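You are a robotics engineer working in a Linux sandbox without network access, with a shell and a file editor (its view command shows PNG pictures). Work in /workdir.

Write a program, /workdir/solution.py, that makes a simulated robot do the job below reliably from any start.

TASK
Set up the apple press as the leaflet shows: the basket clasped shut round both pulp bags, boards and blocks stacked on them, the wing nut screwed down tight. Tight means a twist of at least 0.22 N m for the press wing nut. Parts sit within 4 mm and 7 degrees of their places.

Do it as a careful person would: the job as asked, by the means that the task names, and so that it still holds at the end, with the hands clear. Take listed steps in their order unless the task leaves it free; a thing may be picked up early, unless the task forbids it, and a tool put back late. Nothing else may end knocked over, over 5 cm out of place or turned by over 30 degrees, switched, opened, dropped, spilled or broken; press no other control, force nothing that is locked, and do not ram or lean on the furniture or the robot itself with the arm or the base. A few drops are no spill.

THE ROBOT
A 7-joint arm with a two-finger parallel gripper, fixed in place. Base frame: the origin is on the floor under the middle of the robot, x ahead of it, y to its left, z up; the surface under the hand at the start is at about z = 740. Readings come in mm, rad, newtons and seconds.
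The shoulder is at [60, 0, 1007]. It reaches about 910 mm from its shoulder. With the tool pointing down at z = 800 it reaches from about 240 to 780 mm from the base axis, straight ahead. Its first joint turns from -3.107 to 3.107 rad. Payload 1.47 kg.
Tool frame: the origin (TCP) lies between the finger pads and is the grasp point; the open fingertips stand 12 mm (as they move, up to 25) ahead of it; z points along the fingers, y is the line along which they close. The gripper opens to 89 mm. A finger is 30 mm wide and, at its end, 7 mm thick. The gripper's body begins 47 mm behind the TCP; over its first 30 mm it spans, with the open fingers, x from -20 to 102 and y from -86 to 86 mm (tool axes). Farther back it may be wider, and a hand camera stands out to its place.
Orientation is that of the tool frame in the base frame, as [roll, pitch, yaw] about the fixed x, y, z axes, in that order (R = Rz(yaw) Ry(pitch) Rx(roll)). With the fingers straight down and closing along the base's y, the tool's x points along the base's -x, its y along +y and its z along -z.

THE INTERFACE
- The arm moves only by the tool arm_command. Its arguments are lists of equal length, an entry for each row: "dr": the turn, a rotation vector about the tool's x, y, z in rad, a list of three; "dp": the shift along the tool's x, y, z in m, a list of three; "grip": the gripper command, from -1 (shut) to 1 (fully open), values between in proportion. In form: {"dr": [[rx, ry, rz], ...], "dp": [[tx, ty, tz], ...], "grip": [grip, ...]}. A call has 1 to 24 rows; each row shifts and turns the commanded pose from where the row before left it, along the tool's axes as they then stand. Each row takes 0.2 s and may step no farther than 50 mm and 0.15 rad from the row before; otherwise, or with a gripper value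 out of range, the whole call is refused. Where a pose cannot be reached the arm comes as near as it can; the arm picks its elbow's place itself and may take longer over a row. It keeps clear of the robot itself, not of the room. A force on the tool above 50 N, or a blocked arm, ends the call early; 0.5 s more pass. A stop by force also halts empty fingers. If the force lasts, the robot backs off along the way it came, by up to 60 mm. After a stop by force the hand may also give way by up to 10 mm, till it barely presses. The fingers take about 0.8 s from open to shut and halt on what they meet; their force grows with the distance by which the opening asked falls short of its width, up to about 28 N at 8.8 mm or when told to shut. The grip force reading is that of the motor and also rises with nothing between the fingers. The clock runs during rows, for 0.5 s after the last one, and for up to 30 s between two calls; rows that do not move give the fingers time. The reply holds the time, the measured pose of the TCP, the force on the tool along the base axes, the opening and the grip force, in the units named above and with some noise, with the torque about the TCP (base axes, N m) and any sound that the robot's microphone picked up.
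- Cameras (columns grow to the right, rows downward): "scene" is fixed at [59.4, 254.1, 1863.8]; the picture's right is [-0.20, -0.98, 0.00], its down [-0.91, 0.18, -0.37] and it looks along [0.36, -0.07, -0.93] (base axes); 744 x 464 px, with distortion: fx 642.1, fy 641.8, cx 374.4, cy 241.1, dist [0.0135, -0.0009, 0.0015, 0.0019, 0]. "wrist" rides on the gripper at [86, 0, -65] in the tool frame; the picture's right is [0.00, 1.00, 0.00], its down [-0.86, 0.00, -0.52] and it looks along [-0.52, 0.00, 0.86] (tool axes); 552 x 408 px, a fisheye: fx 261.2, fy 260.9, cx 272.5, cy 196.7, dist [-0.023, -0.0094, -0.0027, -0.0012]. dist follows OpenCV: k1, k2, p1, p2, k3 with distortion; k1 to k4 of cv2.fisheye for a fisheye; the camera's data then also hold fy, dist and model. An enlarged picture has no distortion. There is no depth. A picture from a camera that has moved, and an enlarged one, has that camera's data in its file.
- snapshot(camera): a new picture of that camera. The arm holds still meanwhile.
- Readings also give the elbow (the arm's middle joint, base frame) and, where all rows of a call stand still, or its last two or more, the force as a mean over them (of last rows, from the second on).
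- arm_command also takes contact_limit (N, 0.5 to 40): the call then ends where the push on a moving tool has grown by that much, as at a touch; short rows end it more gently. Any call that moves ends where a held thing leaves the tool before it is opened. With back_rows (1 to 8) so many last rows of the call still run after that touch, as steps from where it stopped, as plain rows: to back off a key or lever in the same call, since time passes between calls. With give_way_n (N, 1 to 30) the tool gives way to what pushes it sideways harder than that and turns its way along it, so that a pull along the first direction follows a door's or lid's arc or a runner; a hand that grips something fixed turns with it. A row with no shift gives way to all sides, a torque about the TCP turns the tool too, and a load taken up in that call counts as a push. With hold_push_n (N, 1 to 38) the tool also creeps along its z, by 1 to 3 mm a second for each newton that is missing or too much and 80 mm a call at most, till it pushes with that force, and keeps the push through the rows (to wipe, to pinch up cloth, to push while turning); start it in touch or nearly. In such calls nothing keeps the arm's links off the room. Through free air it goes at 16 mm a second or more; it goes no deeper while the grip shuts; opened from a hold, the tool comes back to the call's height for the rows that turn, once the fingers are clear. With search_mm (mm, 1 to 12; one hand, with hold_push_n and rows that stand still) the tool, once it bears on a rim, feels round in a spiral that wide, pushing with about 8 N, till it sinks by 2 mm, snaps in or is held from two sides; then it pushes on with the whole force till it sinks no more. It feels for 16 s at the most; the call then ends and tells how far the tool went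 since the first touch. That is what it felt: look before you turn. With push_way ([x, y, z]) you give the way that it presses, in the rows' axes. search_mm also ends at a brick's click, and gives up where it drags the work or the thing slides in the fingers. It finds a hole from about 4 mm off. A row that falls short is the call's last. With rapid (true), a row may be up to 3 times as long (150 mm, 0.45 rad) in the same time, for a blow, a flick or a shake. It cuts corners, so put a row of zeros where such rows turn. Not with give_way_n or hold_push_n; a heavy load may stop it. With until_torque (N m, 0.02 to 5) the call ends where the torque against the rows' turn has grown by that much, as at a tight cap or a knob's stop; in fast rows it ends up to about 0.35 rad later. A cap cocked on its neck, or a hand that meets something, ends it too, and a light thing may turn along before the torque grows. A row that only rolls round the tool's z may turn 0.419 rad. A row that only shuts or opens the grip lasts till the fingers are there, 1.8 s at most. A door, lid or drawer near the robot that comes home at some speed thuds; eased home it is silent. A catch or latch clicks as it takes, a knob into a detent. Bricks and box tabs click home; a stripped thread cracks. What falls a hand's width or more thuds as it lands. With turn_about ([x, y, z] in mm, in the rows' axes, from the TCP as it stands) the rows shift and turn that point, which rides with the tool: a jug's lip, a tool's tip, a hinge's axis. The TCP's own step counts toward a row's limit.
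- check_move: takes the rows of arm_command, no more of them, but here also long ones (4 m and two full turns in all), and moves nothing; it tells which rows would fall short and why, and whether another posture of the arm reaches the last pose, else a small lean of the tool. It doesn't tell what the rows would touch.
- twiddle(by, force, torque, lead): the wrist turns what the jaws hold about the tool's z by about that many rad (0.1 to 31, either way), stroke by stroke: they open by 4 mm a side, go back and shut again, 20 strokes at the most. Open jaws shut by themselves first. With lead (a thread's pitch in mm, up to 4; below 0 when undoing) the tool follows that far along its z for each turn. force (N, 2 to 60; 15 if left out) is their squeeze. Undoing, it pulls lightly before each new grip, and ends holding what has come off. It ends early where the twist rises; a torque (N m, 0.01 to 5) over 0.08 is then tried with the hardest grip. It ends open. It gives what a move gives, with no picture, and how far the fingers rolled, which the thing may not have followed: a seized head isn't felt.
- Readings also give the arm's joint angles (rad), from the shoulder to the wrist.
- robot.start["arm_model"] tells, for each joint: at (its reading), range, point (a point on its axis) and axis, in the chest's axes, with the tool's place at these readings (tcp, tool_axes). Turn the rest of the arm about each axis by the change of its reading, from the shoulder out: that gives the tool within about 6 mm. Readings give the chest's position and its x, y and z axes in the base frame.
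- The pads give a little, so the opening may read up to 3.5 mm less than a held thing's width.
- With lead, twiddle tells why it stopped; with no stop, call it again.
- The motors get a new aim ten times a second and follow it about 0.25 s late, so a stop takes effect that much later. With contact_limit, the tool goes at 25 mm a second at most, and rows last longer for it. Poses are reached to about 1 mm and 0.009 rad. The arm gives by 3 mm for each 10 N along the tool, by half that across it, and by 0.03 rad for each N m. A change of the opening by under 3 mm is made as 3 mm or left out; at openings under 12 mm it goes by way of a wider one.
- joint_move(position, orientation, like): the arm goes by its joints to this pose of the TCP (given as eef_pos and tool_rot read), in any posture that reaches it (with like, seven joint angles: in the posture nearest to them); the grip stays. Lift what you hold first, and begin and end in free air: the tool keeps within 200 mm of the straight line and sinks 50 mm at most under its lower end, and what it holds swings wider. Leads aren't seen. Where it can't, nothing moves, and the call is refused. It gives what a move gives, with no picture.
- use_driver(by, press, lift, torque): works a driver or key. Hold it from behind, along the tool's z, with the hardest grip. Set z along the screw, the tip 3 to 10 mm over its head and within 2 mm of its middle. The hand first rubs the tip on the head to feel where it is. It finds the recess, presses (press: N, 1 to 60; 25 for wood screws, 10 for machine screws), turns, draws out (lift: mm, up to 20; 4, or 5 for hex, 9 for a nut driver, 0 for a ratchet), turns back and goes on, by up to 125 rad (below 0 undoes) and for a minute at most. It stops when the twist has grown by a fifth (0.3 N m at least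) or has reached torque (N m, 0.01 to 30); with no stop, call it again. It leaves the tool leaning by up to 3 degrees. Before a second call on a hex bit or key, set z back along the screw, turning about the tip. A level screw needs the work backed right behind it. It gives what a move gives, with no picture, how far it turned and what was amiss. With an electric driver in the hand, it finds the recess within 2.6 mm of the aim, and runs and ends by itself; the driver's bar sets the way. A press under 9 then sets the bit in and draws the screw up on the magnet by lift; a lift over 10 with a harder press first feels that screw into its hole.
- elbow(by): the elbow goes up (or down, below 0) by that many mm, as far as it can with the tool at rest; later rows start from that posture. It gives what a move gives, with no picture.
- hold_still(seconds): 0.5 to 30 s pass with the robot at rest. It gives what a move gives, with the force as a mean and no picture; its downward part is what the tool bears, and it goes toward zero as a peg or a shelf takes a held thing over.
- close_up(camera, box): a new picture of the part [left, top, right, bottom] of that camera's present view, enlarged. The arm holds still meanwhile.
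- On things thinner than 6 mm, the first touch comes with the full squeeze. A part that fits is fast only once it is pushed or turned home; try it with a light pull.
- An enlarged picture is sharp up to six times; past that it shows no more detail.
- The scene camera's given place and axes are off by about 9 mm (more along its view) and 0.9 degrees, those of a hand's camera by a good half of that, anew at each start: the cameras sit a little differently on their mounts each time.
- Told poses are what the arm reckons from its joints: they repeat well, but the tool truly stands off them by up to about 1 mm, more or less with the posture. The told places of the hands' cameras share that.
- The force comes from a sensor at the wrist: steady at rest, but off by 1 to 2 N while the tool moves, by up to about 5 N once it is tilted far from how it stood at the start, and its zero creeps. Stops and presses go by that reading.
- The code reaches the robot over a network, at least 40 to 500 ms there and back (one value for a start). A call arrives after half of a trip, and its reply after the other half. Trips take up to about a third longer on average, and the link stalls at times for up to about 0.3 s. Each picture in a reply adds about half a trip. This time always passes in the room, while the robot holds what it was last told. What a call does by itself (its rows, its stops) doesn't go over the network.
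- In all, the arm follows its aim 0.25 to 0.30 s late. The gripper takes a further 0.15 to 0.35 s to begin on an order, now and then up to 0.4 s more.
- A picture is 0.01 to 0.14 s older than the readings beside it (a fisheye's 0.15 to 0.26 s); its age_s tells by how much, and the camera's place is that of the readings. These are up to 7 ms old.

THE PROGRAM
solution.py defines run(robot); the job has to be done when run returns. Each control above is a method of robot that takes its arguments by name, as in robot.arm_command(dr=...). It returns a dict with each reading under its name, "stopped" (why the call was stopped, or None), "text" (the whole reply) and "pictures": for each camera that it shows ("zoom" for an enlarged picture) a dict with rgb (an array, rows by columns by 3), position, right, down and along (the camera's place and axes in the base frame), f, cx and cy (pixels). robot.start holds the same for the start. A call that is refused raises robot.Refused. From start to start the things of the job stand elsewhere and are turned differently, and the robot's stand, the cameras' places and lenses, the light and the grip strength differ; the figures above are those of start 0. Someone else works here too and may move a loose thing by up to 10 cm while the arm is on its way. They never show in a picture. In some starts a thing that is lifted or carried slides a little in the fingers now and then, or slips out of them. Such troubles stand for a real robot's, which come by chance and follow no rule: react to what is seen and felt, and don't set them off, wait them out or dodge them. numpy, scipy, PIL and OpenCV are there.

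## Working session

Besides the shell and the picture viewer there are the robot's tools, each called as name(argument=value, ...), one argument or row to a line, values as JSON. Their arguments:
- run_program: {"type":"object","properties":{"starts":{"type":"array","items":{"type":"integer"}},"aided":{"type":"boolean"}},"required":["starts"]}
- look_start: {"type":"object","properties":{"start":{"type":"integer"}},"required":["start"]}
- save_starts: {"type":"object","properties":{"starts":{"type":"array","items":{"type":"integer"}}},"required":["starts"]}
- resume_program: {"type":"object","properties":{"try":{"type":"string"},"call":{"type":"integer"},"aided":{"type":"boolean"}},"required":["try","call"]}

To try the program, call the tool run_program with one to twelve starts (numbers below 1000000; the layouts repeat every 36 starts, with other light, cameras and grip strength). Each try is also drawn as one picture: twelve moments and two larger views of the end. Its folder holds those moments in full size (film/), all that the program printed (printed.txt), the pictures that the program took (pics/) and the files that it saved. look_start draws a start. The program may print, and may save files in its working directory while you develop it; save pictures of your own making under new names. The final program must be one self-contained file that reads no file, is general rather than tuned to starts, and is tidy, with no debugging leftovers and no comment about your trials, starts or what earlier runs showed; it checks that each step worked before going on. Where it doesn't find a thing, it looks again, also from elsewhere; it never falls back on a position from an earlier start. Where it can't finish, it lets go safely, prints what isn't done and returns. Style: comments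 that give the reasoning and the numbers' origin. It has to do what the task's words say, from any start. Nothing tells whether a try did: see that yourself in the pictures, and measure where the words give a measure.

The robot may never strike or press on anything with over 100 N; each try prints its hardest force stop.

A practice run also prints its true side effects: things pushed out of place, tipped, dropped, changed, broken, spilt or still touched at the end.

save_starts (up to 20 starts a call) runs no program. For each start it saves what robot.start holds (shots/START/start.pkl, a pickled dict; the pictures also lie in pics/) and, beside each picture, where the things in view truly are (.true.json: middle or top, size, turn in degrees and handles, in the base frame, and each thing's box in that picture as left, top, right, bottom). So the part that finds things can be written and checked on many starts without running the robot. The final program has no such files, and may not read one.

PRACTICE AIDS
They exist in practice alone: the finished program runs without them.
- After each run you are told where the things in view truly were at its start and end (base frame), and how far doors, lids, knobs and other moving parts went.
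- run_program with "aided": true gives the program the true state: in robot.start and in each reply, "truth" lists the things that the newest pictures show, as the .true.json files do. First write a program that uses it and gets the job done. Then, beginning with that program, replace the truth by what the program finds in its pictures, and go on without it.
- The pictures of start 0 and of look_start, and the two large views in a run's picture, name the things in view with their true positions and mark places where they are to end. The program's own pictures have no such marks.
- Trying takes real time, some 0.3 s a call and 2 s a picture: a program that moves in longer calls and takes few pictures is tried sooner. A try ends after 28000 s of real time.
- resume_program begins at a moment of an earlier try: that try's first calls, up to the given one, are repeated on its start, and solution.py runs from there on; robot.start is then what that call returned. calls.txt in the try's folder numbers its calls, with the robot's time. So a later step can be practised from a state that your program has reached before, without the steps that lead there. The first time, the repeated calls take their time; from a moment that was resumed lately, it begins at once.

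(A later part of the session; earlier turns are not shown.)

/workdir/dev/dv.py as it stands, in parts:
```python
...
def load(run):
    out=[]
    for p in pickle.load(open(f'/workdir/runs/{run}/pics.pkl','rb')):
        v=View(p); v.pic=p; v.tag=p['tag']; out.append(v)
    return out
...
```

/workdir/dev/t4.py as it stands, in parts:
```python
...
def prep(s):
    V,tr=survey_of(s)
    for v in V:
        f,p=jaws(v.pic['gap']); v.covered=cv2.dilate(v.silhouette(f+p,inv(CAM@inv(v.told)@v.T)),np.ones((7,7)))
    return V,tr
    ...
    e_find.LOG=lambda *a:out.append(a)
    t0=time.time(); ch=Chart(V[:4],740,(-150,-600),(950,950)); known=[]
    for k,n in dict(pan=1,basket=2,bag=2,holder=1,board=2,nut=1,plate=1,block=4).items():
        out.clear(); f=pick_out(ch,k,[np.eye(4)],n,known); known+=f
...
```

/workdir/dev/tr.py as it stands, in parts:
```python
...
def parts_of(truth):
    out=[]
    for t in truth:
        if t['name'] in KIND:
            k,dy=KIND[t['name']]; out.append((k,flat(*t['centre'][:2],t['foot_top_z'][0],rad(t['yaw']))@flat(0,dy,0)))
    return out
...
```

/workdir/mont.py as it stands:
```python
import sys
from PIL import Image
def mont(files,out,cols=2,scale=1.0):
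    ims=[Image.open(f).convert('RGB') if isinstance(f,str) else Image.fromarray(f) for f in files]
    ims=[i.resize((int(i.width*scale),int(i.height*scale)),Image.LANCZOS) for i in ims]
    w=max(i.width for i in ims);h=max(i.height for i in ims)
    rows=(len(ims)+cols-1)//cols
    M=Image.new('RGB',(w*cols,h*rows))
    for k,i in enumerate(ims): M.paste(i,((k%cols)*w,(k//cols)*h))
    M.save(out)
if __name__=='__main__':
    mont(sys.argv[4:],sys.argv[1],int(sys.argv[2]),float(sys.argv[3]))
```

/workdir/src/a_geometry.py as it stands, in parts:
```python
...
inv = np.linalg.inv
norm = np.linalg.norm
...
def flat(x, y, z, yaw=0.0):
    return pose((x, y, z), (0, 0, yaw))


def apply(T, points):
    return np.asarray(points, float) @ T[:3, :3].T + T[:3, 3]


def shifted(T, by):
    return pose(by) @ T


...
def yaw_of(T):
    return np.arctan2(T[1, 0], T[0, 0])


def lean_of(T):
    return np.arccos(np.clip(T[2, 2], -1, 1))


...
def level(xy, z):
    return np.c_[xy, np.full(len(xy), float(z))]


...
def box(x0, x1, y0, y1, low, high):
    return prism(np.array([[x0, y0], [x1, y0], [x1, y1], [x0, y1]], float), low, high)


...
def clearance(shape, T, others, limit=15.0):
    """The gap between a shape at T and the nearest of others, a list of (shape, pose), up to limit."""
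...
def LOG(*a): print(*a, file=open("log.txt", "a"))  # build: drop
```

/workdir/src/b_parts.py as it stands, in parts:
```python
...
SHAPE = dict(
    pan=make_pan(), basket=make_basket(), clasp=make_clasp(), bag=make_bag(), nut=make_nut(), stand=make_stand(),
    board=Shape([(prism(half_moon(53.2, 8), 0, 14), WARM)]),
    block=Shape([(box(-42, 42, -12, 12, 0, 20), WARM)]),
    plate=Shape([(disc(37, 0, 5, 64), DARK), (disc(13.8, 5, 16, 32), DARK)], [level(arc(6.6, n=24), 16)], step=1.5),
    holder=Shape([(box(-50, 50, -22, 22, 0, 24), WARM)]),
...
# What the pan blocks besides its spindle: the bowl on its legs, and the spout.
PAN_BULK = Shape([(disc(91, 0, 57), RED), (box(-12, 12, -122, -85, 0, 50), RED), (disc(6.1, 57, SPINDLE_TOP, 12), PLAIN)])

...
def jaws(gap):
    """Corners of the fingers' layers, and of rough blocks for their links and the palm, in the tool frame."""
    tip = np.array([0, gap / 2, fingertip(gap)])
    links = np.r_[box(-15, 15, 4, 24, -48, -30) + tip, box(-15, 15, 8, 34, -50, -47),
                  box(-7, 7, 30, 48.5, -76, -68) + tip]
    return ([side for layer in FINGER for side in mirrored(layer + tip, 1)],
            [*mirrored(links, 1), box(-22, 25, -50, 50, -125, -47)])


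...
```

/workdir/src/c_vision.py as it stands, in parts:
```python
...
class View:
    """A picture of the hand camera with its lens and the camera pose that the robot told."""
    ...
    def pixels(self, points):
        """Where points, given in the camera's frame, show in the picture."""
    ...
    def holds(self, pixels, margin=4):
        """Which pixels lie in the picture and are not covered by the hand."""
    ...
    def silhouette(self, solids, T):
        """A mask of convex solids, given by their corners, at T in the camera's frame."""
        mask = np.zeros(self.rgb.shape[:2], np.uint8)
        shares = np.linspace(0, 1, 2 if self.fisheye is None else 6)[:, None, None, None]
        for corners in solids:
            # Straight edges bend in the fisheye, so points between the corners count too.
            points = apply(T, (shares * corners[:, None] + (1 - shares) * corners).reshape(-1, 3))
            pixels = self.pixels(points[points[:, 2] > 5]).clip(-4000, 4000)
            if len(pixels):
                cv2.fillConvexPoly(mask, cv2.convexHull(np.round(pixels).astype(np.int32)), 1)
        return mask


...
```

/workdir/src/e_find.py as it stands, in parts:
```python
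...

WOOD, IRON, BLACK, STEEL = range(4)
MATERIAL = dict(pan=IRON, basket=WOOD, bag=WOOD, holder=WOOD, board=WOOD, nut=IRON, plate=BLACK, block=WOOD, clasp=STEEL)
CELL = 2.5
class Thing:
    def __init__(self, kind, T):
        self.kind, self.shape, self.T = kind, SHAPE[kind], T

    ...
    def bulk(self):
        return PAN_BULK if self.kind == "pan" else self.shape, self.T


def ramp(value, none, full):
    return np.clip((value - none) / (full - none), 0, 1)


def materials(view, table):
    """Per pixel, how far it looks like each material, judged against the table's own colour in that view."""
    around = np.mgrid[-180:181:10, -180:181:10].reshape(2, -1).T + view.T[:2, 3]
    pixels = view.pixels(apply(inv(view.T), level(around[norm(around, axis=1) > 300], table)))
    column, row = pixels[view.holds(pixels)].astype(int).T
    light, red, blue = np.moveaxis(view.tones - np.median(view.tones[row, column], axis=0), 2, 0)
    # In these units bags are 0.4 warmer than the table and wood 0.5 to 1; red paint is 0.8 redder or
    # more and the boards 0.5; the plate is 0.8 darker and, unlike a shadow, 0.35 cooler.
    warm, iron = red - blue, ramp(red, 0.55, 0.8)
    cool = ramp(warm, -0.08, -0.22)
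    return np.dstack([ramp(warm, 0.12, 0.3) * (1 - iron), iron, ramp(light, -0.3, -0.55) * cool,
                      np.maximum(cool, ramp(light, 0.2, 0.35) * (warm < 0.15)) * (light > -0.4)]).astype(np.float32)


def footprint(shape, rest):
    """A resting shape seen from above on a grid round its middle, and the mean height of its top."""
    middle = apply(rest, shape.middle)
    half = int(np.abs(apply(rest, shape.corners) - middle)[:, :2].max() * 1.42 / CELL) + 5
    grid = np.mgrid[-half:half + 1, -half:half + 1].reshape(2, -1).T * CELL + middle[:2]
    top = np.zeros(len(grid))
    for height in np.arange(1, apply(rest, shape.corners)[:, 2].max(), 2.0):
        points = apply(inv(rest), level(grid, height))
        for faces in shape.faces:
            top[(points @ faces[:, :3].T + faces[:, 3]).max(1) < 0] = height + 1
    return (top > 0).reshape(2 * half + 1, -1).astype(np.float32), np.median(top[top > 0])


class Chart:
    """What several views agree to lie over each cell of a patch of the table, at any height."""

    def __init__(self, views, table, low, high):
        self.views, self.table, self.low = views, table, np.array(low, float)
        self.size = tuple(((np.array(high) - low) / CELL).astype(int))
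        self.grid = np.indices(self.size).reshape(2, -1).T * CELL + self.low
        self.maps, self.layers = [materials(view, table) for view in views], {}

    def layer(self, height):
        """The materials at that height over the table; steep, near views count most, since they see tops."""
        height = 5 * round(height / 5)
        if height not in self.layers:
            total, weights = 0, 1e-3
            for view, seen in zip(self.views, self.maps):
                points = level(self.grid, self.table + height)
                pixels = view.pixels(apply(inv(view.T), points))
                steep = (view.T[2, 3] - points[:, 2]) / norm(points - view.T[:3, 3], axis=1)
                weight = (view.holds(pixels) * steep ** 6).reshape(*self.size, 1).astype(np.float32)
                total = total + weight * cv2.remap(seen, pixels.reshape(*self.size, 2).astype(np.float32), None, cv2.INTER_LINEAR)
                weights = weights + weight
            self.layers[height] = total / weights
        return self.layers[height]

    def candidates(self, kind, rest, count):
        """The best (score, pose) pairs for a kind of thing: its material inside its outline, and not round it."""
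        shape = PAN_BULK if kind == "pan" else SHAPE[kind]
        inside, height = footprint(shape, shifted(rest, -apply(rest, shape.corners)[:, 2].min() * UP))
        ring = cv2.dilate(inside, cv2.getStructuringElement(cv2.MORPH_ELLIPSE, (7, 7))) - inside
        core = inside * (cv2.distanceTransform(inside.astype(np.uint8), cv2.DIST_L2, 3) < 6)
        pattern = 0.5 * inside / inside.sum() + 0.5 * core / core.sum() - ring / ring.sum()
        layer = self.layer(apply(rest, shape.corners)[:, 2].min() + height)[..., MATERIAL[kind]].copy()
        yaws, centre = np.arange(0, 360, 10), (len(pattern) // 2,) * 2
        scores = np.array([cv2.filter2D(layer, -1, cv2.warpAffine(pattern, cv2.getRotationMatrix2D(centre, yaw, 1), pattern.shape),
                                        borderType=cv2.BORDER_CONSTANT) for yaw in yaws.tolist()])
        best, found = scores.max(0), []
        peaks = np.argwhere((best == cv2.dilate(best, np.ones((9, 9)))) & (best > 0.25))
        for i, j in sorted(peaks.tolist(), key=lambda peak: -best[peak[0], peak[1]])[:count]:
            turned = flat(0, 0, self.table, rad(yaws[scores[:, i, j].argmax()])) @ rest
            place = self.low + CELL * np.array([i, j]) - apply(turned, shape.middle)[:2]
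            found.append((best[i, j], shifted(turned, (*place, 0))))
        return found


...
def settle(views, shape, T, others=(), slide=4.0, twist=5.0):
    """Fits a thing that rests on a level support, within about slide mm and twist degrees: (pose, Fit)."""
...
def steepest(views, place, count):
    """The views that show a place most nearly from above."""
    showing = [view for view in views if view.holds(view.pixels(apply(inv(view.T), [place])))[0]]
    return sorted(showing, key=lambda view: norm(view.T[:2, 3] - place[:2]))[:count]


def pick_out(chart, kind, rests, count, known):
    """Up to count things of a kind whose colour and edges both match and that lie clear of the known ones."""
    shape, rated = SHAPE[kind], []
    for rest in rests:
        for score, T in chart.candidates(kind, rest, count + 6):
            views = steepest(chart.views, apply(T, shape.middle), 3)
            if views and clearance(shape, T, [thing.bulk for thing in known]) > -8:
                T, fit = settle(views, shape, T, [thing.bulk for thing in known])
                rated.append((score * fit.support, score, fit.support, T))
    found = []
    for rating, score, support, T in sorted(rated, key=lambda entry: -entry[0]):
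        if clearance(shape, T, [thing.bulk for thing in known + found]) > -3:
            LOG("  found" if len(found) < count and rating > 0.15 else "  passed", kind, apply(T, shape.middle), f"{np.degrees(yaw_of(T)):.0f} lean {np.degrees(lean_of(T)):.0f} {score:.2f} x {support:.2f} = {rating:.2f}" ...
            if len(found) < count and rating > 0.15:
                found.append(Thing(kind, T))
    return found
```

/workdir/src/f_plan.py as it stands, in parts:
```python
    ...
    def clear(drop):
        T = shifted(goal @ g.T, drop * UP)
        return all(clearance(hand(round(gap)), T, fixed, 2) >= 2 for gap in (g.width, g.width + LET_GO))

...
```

View /workdir/tmp/a.png

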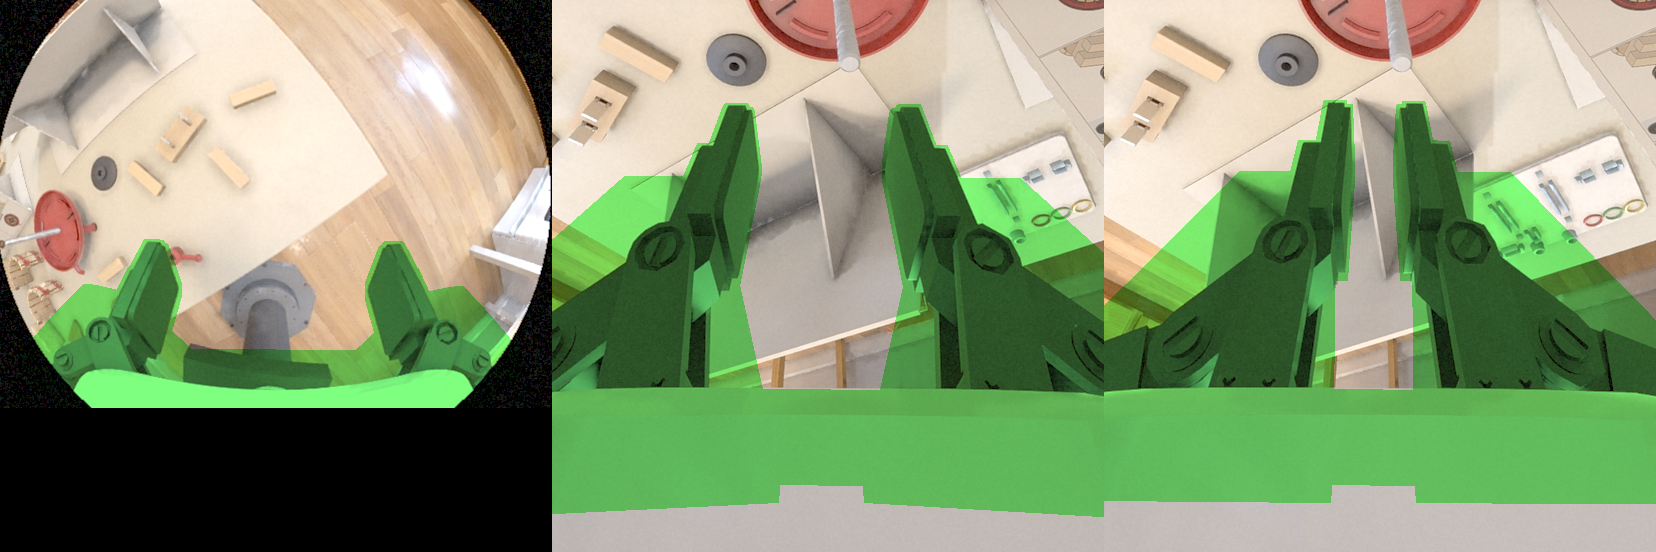

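```bash
cd /workdir/src; python - <<'E'
p='e_find.py'; s=open(p).read()
a=s.index('def footprint'); b=s.index('class Chart')
s=s[:a]+'''def slices(shape, rest):
    """(height, mask) for cuts through a resting shape, near its top and foot if it is tall, round its middle."""
    corners, middle = apply(rest, shape.corners), apply(rest, shape.middle)
    half = int(norm((corners - middle)[:, :2], axis=1).max() / CELL) + 5
    grid = np.mgrid[-half:half + 1, -half:half + 1].reshape(2, -1).T * CELL + middle[:2]
    heights = np.arange(corners[:, 2].min() + 1, corners[:, 2].max(), 2.0)
    masks = np.zeros((len(heights), len(grid)), np.float32)
    for mask, height in zip(masks, heights):
        points = apply(inv(rest), level(grid, height))
        for faces in shape.faces:
            mask[(points @ faces[:, :3].T + faces[:, 3]).max(1) < 0] = 1
    broad = np.flatnonzero(masks.sum(1) > 0.6 * masks.sum(1).max())
    ends = (broad[0], broad[-1]) if broad[-1] - broad[0] > 12 else (broad[-1],)
    return [(heights[k], masks[k].reshape(2 * half + 1, -1)) for k in ends]


'''+s[b:]
a=s.index('        shape = PAN_BULK if kind == "pan" else SHAPE[kind]'); b=s.index('        best, found = scores.max(0)')
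s=s[:a]+'''        shape = PAN_BULK if kind == "pan" else SHAPE[kind]
        cuts, yaws = slices(shape, rest), range(0, 360, 8)
        scores = np.zeros((len(yaws), *self.size), np.float32)
        for height, inside in cuts:
            ring = cv2.dilate(inside, cv2.getStructuringElement(cv2.MORPH_ELLIPSE, (7, 7))) - inside
            pattern = (inside / inside.sum() - 0.8 * ring / ring.sum()) / len(cuts)
            layer = self.layer(height)[..., MATERIAL[kind]].copy()
            for score, yaw in zip(scores, yaws):
                turned = cv2.warpAffine(pattern, cv2.getRotationMatrix2D((len(pattern) // 2,) * 2, yaw, 1), pattern.shape)
                score += cv2.filter2D(layer, -1, turned, borderType=cv2.BORDER_CONSTANT)
'''+s[b:]
s=s.replace("found.append((best[i, j], shifted(turned, (*place, 0))))\n        return found\n",'''found.append(shifted(turned, (*place, 0)))
        return found

    def contrast(self, thing, views, known):
        """The share of a thing's silhouette that shows its material, less the share of a rim round it."""
        sums = np.zeros((2, 2))
        for view in views:
            inside = view.silhouette(thing.bulk[0].solids, inv(view.T) @ thing.T)
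            width = 2 * int(np.ceil(6 * view.f / norm(thing.middle - view.T[:3, 3]))) + 1
            rim = cv2.dilate(inside, np.ones((width, width))) - cv2.dilate(inside, np.ones((3, 3)))
            seen = self.maps[self.views.index(view)][..., MATERIAL[thing.kind]]
            for other in known:
                if norm(other.middle - thing.middle) < 250:
                    rim[view.silhouette(other.bulk[0].solids, inv(view.T) @ other.T) > 0] = 0
            for total, mask in zip(sums, (inside, rim)):
                values = seen[mask > view.covered]
                total += values.sum(), len(values)
        return (sums[:, 0] / (sums[:, 1] + 1)) @ (1, -1)
''').replace("The best (score, pose) pairs for","The best poses for")
a=s.index('def pick_out')
s=s[:a]+'''def pick_out(chart, wanted, known):
    """Things whose colour and edges both match and that lie clear of the known ones and of each other.

    wanted holds (kind, how many, the poses in which it may rest) triples.
    """
    rated, bulks = [], [thing.bulk for thing in known]
    for kind, count, rests in wanted:
        for T in [T for rest in rests for T in chart.candidates(kind, rest, 2 * count + 6)]:
            thing = Thing(kind, T)
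            views = steepest(chart.views, thing.middle, 3)
            if views and clearance(thing.shape, T, bulks) > -8 and chart.contrast(thing, views, known) > 0.25:
                thing.T, fit = settle(views, thing.shape, T, bulks)
                contrast = chart.contrast(thing, views, known)
                rated.append((contrast + 0.7 * fit.support, contrast, fit.support, thing))
    found, left = [], {kind: count for kind, count, _ in wanted}
    for rating, contrast, support, thing in sorted(rated, key=lambda entry: -entry[0]):
        if clearance(thing.shape, thing.T, [other.bulk for other in known + found]) > -3:
            LOG("  found" if left[thing.kind] and rating > 0.85 else "  passed", thing.kind, thing.middle, f"{np.degrees(yaw_of(thing.T)):.0f} lean {np.degrees(lean_of(thing.T)):.0f} {contrast:.2f} + {support:.2f} = {rating:.2f}") if rating > 0.65 else 0  # build: drop
            if left[thing.kind] and rating > 0.85:
                left[thing.kind] -= 1
                found.append(thing)
    return found
'''
open(p,'w').write(s)
p='c_vision.py'; s=open(p).read()
a=s.index('        shares = np.linspace(0, 1, 2 if'); b=s.index('            pixels = self.pixels(points[points[:, 2] > 5])')
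s=s[:a]+'''        shares = np.linspace(0, 1, 12)[:, None, None, None]
        for corners in solids:
            if len(corners) <= 24:
                # Long edges bend in the fisheye or pass behind the camera, so points along them count too.
                corners = (shares * corners[:, None] + (1 - shares) * corners).reshape(-1, 3)
            points = apply(T, corners)
'''+s[b:]
s=s.replace("points[points[:, 2] > 5]","points[points[:, 2] > 2]")
open(p,'w').write(s)
p='b_parts.py'; s=open(p).read()
s=s.replace("box(-15, 15, 4, 24, -48, -30) + tip, box(-15, 15, 8, 34, -50, -47),","box(-13, 13, 4, 15, -48, -30) + tip, box(-13, 13, 8, 26, -50, -45),")
s=s.replace("box(-12, 12, -122, -85, 0, 50)","box(-8, 8, -122, -85, 0, 50)")
open(p,'w').write(s)
p='../dev/t4.py'; s=open(p).read()
a=s.index("    for k,n in dict(pan")
s=s[:a]+'''    I=[np.eye(4)]; known=pick_out(ch,[('pan',1,I)],[]); known+=pick_out(ch,[(k,n,I) for k,n in dict(basket=2,bag=2,holder=1,board=2,nut=1,plate=1,block=4).items()],known)
    txt=[]
    for o in out:
        k=o[1]; e=min([norm(o[2]-apply(T,SHAPE[k].middle)) for k2,T in tp if k2==k] or [0]); r=o[3].split(' ',3)[3].replace(' ','').replace('0.','.')
        ok='found' in o[0]
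        if not(ok and e<6 and float(o[3].split()[-1])>1.15): txt.append(f"{'' if ok else '-'}{k} e{e:.0f} {r}")
    print(s,len(known),'; '.join(txt),round(time.time()-t0))
'''
open(p,'w').write(s)
E
cd ../dev; export OMP_NUM_THREADS=1 OPENBLAS_NUM_THREADS=1; python t4.py 1 3 5 8 > ../tmp/p1.txt & python t4.py 11 13 16 18; wait; cat ../tmp/p1.txt
```

```text
11 13 pan e1 .77+.53=1.14; basket e2 .80+.51=1.15; nut e2 .66+.69=1.14; basket e2 .82+.46=1.14; block e624 .70+.40=.98; -block e414 .62+.48=.95; -block e432 .65+.36=.90; -board e146 .63+.36=.88; -bag e325 .58+.41=.86; -board e665 .54+.35=.78; -plate e359 .52+.33=.75; -holder e0 .49+.32=.71; -holder e0 .42+.39=.70 9
13 13 pan e1 .74+.50=1.09; -board e351 .60+.42=.90; -board e450 .59+.34=.84; -board e177 .46+.30=.68 8
16 14 pan e2 .75+.46=1.07; -board e325 .62+.34=.85; -bag e12 .56+.27=.75; -holder e0 .54+.29=.75; -plate e763 .55+.29=.75; -block e211 .42+.41=.70; -plate e601 .56+.18=.69; -block e293 .42+.35=.67 9
18 11 pan e1 .77+.44=1.08; block e586 .62+.68=1.09; basket e4 .73+.45=1.05; basket e3 .70+.45=1.01; -block e448 .49+.24=.65 8
1 12 pan e2 .79+.47=1.11; plate e1 .72+.56=1.11; bag e3 .75+.49=1.10; bag e0 .74+.48=1.08; basket e1 .70+.44=1.01; block e296 .63+.40=.92; basket e1 .60+.46=.92; -board e118 .54+.39=.81; -board e284 .54+.37=.80; -board e421 .51+.41=.80; -holder e0 .58+.30=.79; -bag e906 .57+.30=.77; -block e270 .46+.37=.71; -holder e0 .47+.35=.71; -board e277 .49+.31=.71; -block e527 .42+.36=.67; -board e280 .46+.29=.67; -block e186 .43+.34=.67 10
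3 14 pan e1 .76+.46=1.08; bag e2 .80+.48=1.14; -board e97 .61+.50=.96; -bag e1154 .59+.53=.96; -board e181 .63+.37=.89; -board e115 .60+.35=.85; -board e403 .57+.31=.78; -holder e0 .53+.33=.76; -block e188 .45+.40=.73; -block e504 .49+.24=.65 9
5 13 pan e2 .75+.41=1.04; block e2 .60+.75=1.12; basket e1 .78+.43=1.08; plate e1 .72+.51=1.07; basket e3 .78+.41=1.06; holder e0 .63+.46=.95; -holder e0 .60+.49=.95; -holder e0 .51+.51=.86; -board e149 .61+.35=.86; bag e0 .65+.28=.85; -bag e0 .65+.26=.83; -holder e0 .51+.37=.76; -board e719 .45+.41=.74; -plate e465 .53+.30=.74; -block e692 .45+.39=.72; -plate e411 .56+.22=.72; -board e579 .46+.34=.70; -block e757 .37+.40=.65 9
8 13 bag e894 .74+.47=1.07; -holder e0 .63+.57=1.02; bag e1253 .58+.52=.94; -board e406 .58+.38=.84; -holder e0 .53+.34=.78; -holder e0 .48+.34=.72 8
```

```bash
cd /workdir/dev; cat > t5.py <<'E'
from t4 import *
ims=[]
for s in (8,18,11):
    V,tr=prep(s); ch=Chart(V[:4],740,(-150,-600),(950,950)); im=(ch.layer(20)[...,[1,0,2]]*255).astype(np.uint8).copy()
    for k,T in parts_of(tr):
        p=(apply(T,SHAPE[k].middle)[:2]-ch.low)/CELL; cv2.circle(im,(int(p[1]),int(p[0])),3,(255,255,255),-1)
    ims.append(im[::-1,::-1])
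V,tr=prep(18); ims+=[V[2].rgb,V[3].rgb]; V,tr=prep(8); ims+=[V[3].rgb]
mont(ims,'../tmp/a.png',3,.9)
E
python t5.py
```

```text
(no output)
```

View /workdir/tmp/a.png

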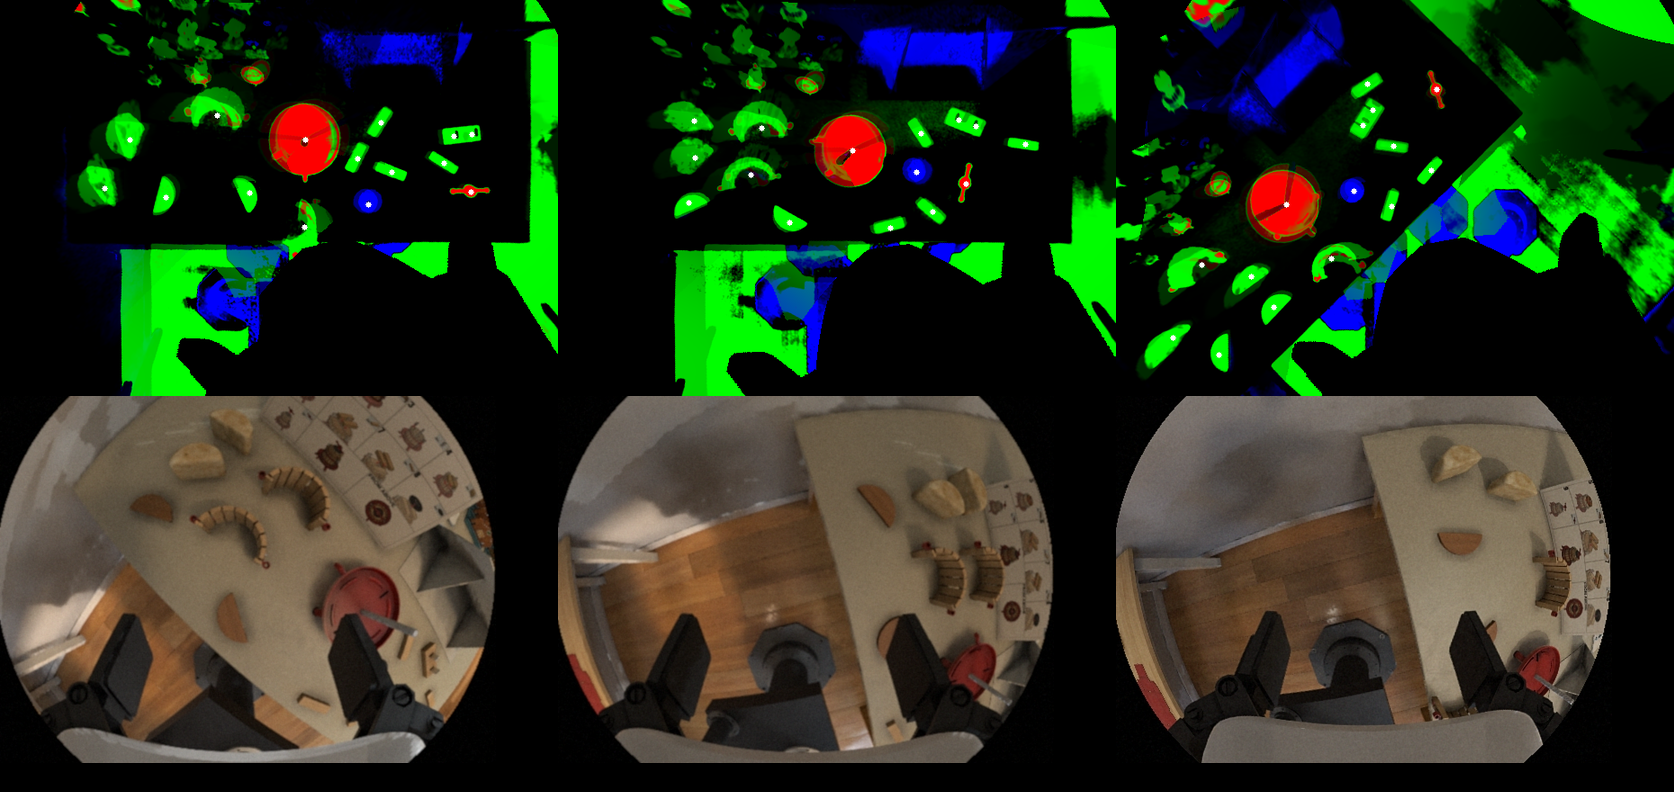

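```bash
cd /workdir/src; python - <<'E'
p='e_find.py'; s=open(p).read()
a=s.index('def materials'); b=s.index('def slices')
s=s[:a]+'''def table_colour(view, table, like=None):
    """The usual tones of the table round the spot under a camera: of all that shows there, or all like that."""
    around = np.mgrid[-240:241:10, -240:241:10].reshape(2, -1).T + view.T[:2, 3]
    pixels = view.pixels(apply(inv(view.T), level(around[norm(around, axis=1) > 330], table)))
    column, row = pixels[view.holds(pixels)].astype(int).T
    tones = view.tones[row, column]
    if like is not None:
        tones = tones[norm(tones[:, 1:] - like[1:], axis=1) < 0.15]
    return np.median(tones, axis=0) if len(tones) > 100 else like


def materials(view, bare):
    """Per pixel, how far it looks like each material, judged against the bare table's tones."""
    light, red, blue = np.moveaxis(view.tones - bare, 2, 0)
    # In these units bags are 0.4 warmer than the table and wood 0.5 to 1; red paint is 0.8 redder or
    # more and the boards 0.5; the plate is 0.8 darker and, unlike a shadow, 0.35 cooler.
    warm, iron = red - blue, ramp(red, 0.55, 0.8)
    cool = ramp(warm, -0.08, -0.22)
    return np.dstack([ramp(warm, 0.12, 0.3) * (1 - iron), iron, ramp(light, -0.3, -0.55) * cool,
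                      np.maximum(cool, ramp(light, 0.2, 0.35) * (warm < 0.15)) * (light > -0.4),
                      ramp(np.abs(warm + 0.04), 0.3, 0.2)]).astype(np.float32)


'''+s[b:]
s=s.replace("WOOD, IRON, BLACK, STEEL = range(4)","WOOD, IRON, BLACK, STEEL, BARE = range(5)")
s=s.replace('''    def __init__(self, views, table, low, high):''','''    def __init__(self, views, table, bare, low, high):''')
s=s.replace('''        self.maps, self.layers = [materials(view, table) for view in views], {}
''','''        self.maps = [materials(view, table_colour(view, table, bare)) for view in views]
        self.layers, self.region = {}, np.ones(self.size, bool)

    def keep_to_table(self):
        """Limits the search to the largest bare area, with the gaps that things on it leave filled in."""
        bare = cv2.morphologyEx((self.layer(0)[..., BARE] > 0.6).astype(np.uint8), cv2.MORPH_OPEN, np.ones((7, 7)))
        _, labels, stats, _ = cv2.connectedComponentsWithStats(bare)
        top = np.pad(labels == 1 + stats[1:, cv2.CC_STAT_AREA].argmax(), 50)
        # A closing by 110 mm spans the pan.
        grown = cv2.distanceTransform((~top).astype(np.uint8), cv2.DIST_L2, 5) < 110 / CELL
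        self.region = (cv2.distanceTransform(grown.astype(np.uint8), cv2.DIST_L2, 5) > 105 / CELL)[50:-50, 50:-50]
''')
s=s.replace("& (best > 0.25))","& (best > 0.25) & self.region)")
s=s.replace("total = total + weight * cv2.remap(seen, pixels.reshape(*self.size, 2).astype(np.float32), None, cv2.INTER_LINEAR)",
"column, row = np.rint(pixels).astype(int).clip(0, np.array(seen.shape[1::-1]) - 1).T\n                total = total + weight * seen[row, column].reshape(*self.size, -1)")
s+='''

def line_maps(view, blur):
    """For eight directions, how much more the edges near each pixel run that way than any other."""
    dx, dy = (cv2.Sobel(view.tones, cv2.CV_32F, *order) / 8 for order in ((1, 0), (0, 1)))
    doubled = cv2.GaussianBlur(np.dstack([(dx * dx - dy * dy).sum(2), 2 * (dx * dy).sum(2)]), (0, 0), 1.5)
    size = norm(doubled, axis=2)
    # Saturating low lets the faint rim of a foot plate count as much as print.
    strength = size / (size + 0.01 ** 2) * view.holds(np.indices(size.shape)[::-1].reshape(2, -1).T, 8).reshape(size.shape)
    angle = np.arctan2(doubled[..., 1], doubled[..., 0])
    maps = np.array([strength * np.maximum(0, -np.cos(angle - k * np.pi / 4)) ** 4 for k in range(8)], np.float32)
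    return np.array([cv2.GaussianBlur(one, (0, 0), blur) for one in maps - maps.mean(0)])


def line_scores(views, maps, points, along, places, table):
    """For each (x, y, yaw) of a shape, how well its edge points run along edges of the pictures."""
    cos, sin = np.cos(places[:, 2:]), np.sin(places[:, 2:])
    ends = [np.dstack([p[:, 0] * cos - p[:, 1] * sin + places[:, :1], p[:, 0] * sin + p[:, 1] * cos + places[:, 1:2],
                       p[:, 2] + table + 0 * cos]).reshape(-1, 3) for p in (points, points + along)]
    total = 0
    for view, lines in zip(views, maps):
        first, second = (view.pixels(apply(inv(view.T), end)) for end in ends)
        direction = np.rint(np.arctan2(*(second - first).T[::-1]) * 8 / np.pi).astype(int) % 8
        column, row = first.astype(int).clip(0, np.array(lines.shape[:0:-1]) - 1).T
        total = total + lines[direction, row, column] * view.holds(first)
    return total.reshape(len(places), -1).mean(1)


def find_stands(chart, views):
    """The two leaflet stands, which have the table's colour and so are found by their long edges alone."""
    shape, chance = SHAPE["stand"], np.random.default_rng(0)
    some = chance.choice(len(shape.points), 60, replace=False, p=shape.weight / shape.weight.sum())
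    spots = chart.grid.reshape(*chart.size, 2)[::10, ::10][chart.region[::10, ::10]]
    spots = spots[(norm(spots, axis=1) > 550) & (norm(spots, axis=1) < 1100)]
    places = np.array([(*spot, yaw) for spot in spots for yaw in rad(np.arange(0, 360, 10))])
    for blur, spread in ((6, 0), (4, 12), (2.5, 6), (1.5, 3)):
        if spread:
            places = np.repeat(places, 20, axis=0)
            places += chance.normal(size=places.shape) * spread * np.array([1, 1, 0.005])
        maps = [line_maps(view, blur) for view in views]
        scores = np.concatenate([line_scores(views, maps, shape.points[some], shape.along[some], batch, chart.table)
                                 for batch in np.array_split(places, len(places) // 2000 + 1)])
        order = np.argsort(-scores)
        # One survivor per neighbourhood keeps a strong stand from crowding out the other.
        cells = np.round(places[order] / (30, 30, 0.2))
        places = places[order[np.sort(np.unique(cells, axis=0, return_index=True)[1])[:400 if blur > 3 else 40]]]
    rated = [settle(views, shape, flat(x, y, chart.table, yaw), slide=4, twist=1.5) for x, y, yaw in places[:16]]
    found = []
    for T, fit in sorted(rated, key=lambda entry: -entry[1].support * np.sqrt(entry[1].count)):
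        if len(found) < 2 and all(norm(Thing("stand", T).middle - other.middle) > 330 for other in found):
            LOG("  stand", T[:3, 3], f"{np.degrees(yaw_of(T)):.0f} {fit.support:.2f} {fit.count:.0f}")  # build: drop
            found.append(Thing("stand", T))
    return found
'''
open(p,'w').write(s)
p='../dev/t4.py'; s=open(p).read()
s=s.replace("ch=Chart(V[:4],740,(-150,-600),(950,950)); known=[]","v0=View(pickle.load(open(f'../shots/{s}/start.pkl','rb'))['pictures']['wrist']); v0.T=v0.told; v0.covered=V[0].covered; ch=Chart(V[:4],740,table_colour(v0,740),(-150,-600),(1100,1100)); ch.keep_to_table(); st=find_stands(ch,V[:4]); print(s,[(o[1],o[2]) for o in out],round(time.time()-t0)); out.clear(); cv2.imwrite(f'../tmp/r{s}.png',(ch.layer(20)[...,[2,0,1]]*255*(.3+.7*ch.region[...,None])+40*ch.region[...,None])[::-1,::-1])")
s=s.replace("[('pan',1,I)],[]);","[('pan',1,I)],st)+st;")
open(p,'w').write(s)
E
cd ../dev; export OMP_NUM_THREADS=1 OPENBLAS_NUM_THREADS=1; python t4.py 1 3 5 8 > ../tmp/p1.txt & python t4.py 11 13 16 18; wait; cat ../tmp/p1.txt; python ../mont.py ../tmp/a.png 4 .6 ../tmp/r{1,3,5,8,11,13,16,18}.png
```

```text
11 [(array([799.2, 503.7, 740. ]), '135 0.51 1756')] 6
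11 14 pan e1 .77+.53=1.14; -bag e1 .86+.50=1.21; basket e2 .80+.46=1.12; block e859 .58+.60=1.00; -block e734 .63+.50=.98; -block e624 .70+.40=.97; -block e624 .69+.40=.97; -block e414 .62+.48=.95; -plate e445 .71+.26=.89; -block e432 .64+.36=.89; -board e422 .62+.38=.88; -plate e374 .75+.13=.85; -plate e482 .61+.34=.84; -board e665 .57+.35=.82; -plate e401 .62+.25=.80; -plate e401 .59+.28=.79; -plate e360 .67+.12=.75; -holder e0 .47+.35=.72 18
13 [(array([ 872., -211.,  740.]), '90 0.47 1394'), (array([895.3, 111. , 740. ]), '81 0.24 1690')] 6
13 16 pan e1 .74+.50=1.09; -bag e1 .91+.53=1.28; -board e351 .61+.42=.91; -plate e578 .56+.42=.85; -board e450 .60+.34=.84; -plate e572 .50+.44=.81; -nut e859 .47+.31=.69; -nut e955 .42+.37=.68; -nut e937 .45+.31=.67 17
16 [(array([ 870.8, -208.3,  740. ]), '90 0.45 1396'), (array([888.4, 110.4, 740. ]), '84 0.24 1699')] 6
16 16 pan e2 .77+.46=1.09; -plate e503 .79+.14=.89; -plate e486 .78+.12=.86; -plate e703 .57+.42=.86; -board e325 .62+.34=.86; -plate e701 .55+.42=.84; -plate e731 .52+.44=.83; -bag e13 .60+.29=.81; -bag e12 .60+.27=.79; -block e211 .44+.41=.73; -block e294 .44+.35=.68; -block e737 .37+.44=.68 17
18 [(array([ 871.6, -109.3,  740. ]), '90 0.44 1554'), (array([679.1, 236. , 740. ]), '-93 0.30 1146')] 6
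18 15 pan e1 .78+.44=1.09; plate e3 .75+.56=1.15; basket e3 .83+.45=1.14; basket e4 .79+.45=1.11; -plate e447 .77+.36=1.02; -plate e403 .82+.25=1.00; -plate e337 .84+.14=.94; holder e0 .50+.53=.87; -board e691 .56+.42=.85; -plate e612 .54+.44=.85; -plate e392 .83+.00=.83; -board e681 .56+.37=.83; -block e129 .45+.50=.80; -board e433 .48+.29=.68; -plate e581 .39+.40=.66 16
1 [(array([802. , 572.7, 740. ]), '134 0.45 1457')] 6
1 13 pan e2 .79+.47=1.11; bag e3 .80+.49=1.15; plate e1 .72+.56=1.11; bag e0 .75+.48=1.09; -bag e0 .75+.48=1.08; -plate e265 .94+.17=1.06; -plate e278 .93+.17=1.05; -plate e327 .77+.40=1.05; -plate e218 .90+.18=1.03; -plate e269 .81+.29=1.01; -plate e232 .90+.13=.99; -block e555 .61+.53=.98; basket e1 .66+.44=.97; -block e296 .62+.40=.90; -board e380 .62+.39=.89; -board e504 .52+.49=.87; -board e515 .53+.46=.85; -basket e2 .53+.45=.84; -plate e197 .69+.21=.84; -board e80 .58+.36=.83; -board e284 .54+.37=.80; -block e614 .46+.46=.78; -block e585 .42+.49=.76; -holder e0 .45+.43=.75; -block e186 .44+.34=.67 18
3 [(array([693.9, 308.8, 740. ]), '-93 0.47 1149'), (array([ 870. , -210.4,  740. ]), '90 0.44 1337')] 6
3 15 pan e1 .77+.46=1.09; -plate e380 .86+.31=1.08; -plate e357 .86+.20=1.00; -board e97 .62+.50=.97; -board e181 .64+.37=.90; -plate e375 .67+.28=.87; -plate e593 .56+.43=.86; -board e115 .61+.35=.85; -plate e591 .50+.45=.82; -block e188 .46+.40=.74; -plate e565 .42+.43=.72; -bag e9 .45+.29=.66 17
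5 [(array([802.7, 502.6, 740. ]), '135 0.47 1711')] 5
5 14 pan e2 .73+.41=1.02; bag e0 .79+.51=1.15; nut e4 .70+.64=1.14; basket e1 .83+.43=1.13; holder e0 .64+.68=1.12; block e3 .62+.69=1.10; basket e3 .78+.41=1.07; bag e0 .71+.48=1.05; plate e1 .63+.51=.98; -plate e328 .81+.22=.96; -plate e321 .78+.25=.95; block e701 .57+.53=.94; -plate e340 .67+.36=.92; -plate e379 .69+.31=.91; -plate e310 .79+.16=.90; -plate e306 .68+.21=.82; -plate e321 .65+.21=.80; -block e419 .47+.42=.76; -board e719 .39+.41=.68 16
8 [(array([ 871.6, -161.4,  740. ]), '90 0.48 1503'), (array([704.6, 364.5, 740. ]), '-89 0.51 1121')] 5
8 16 basket e3 .78+.48=1.12; -basket e22 .60+.37=.86; -plate e704 .56+.40=.84; -plate e705 .57+.39=.84; -board e406 .57+.38=.84; -plate e469 .63+.29=.83; -plate e673 .43+.47=.76 16[ WARN:0@6.903] global loadsave.cpp:1063 imwrite_ Unsupported depth image for selected encoder is fallbacked to CV_8U.
[ WARN:0@6.930] global loadsave.cpp:1063 imwrite_ Unsupported depth image for selected encoder is fallbacked to CV_8U.
```

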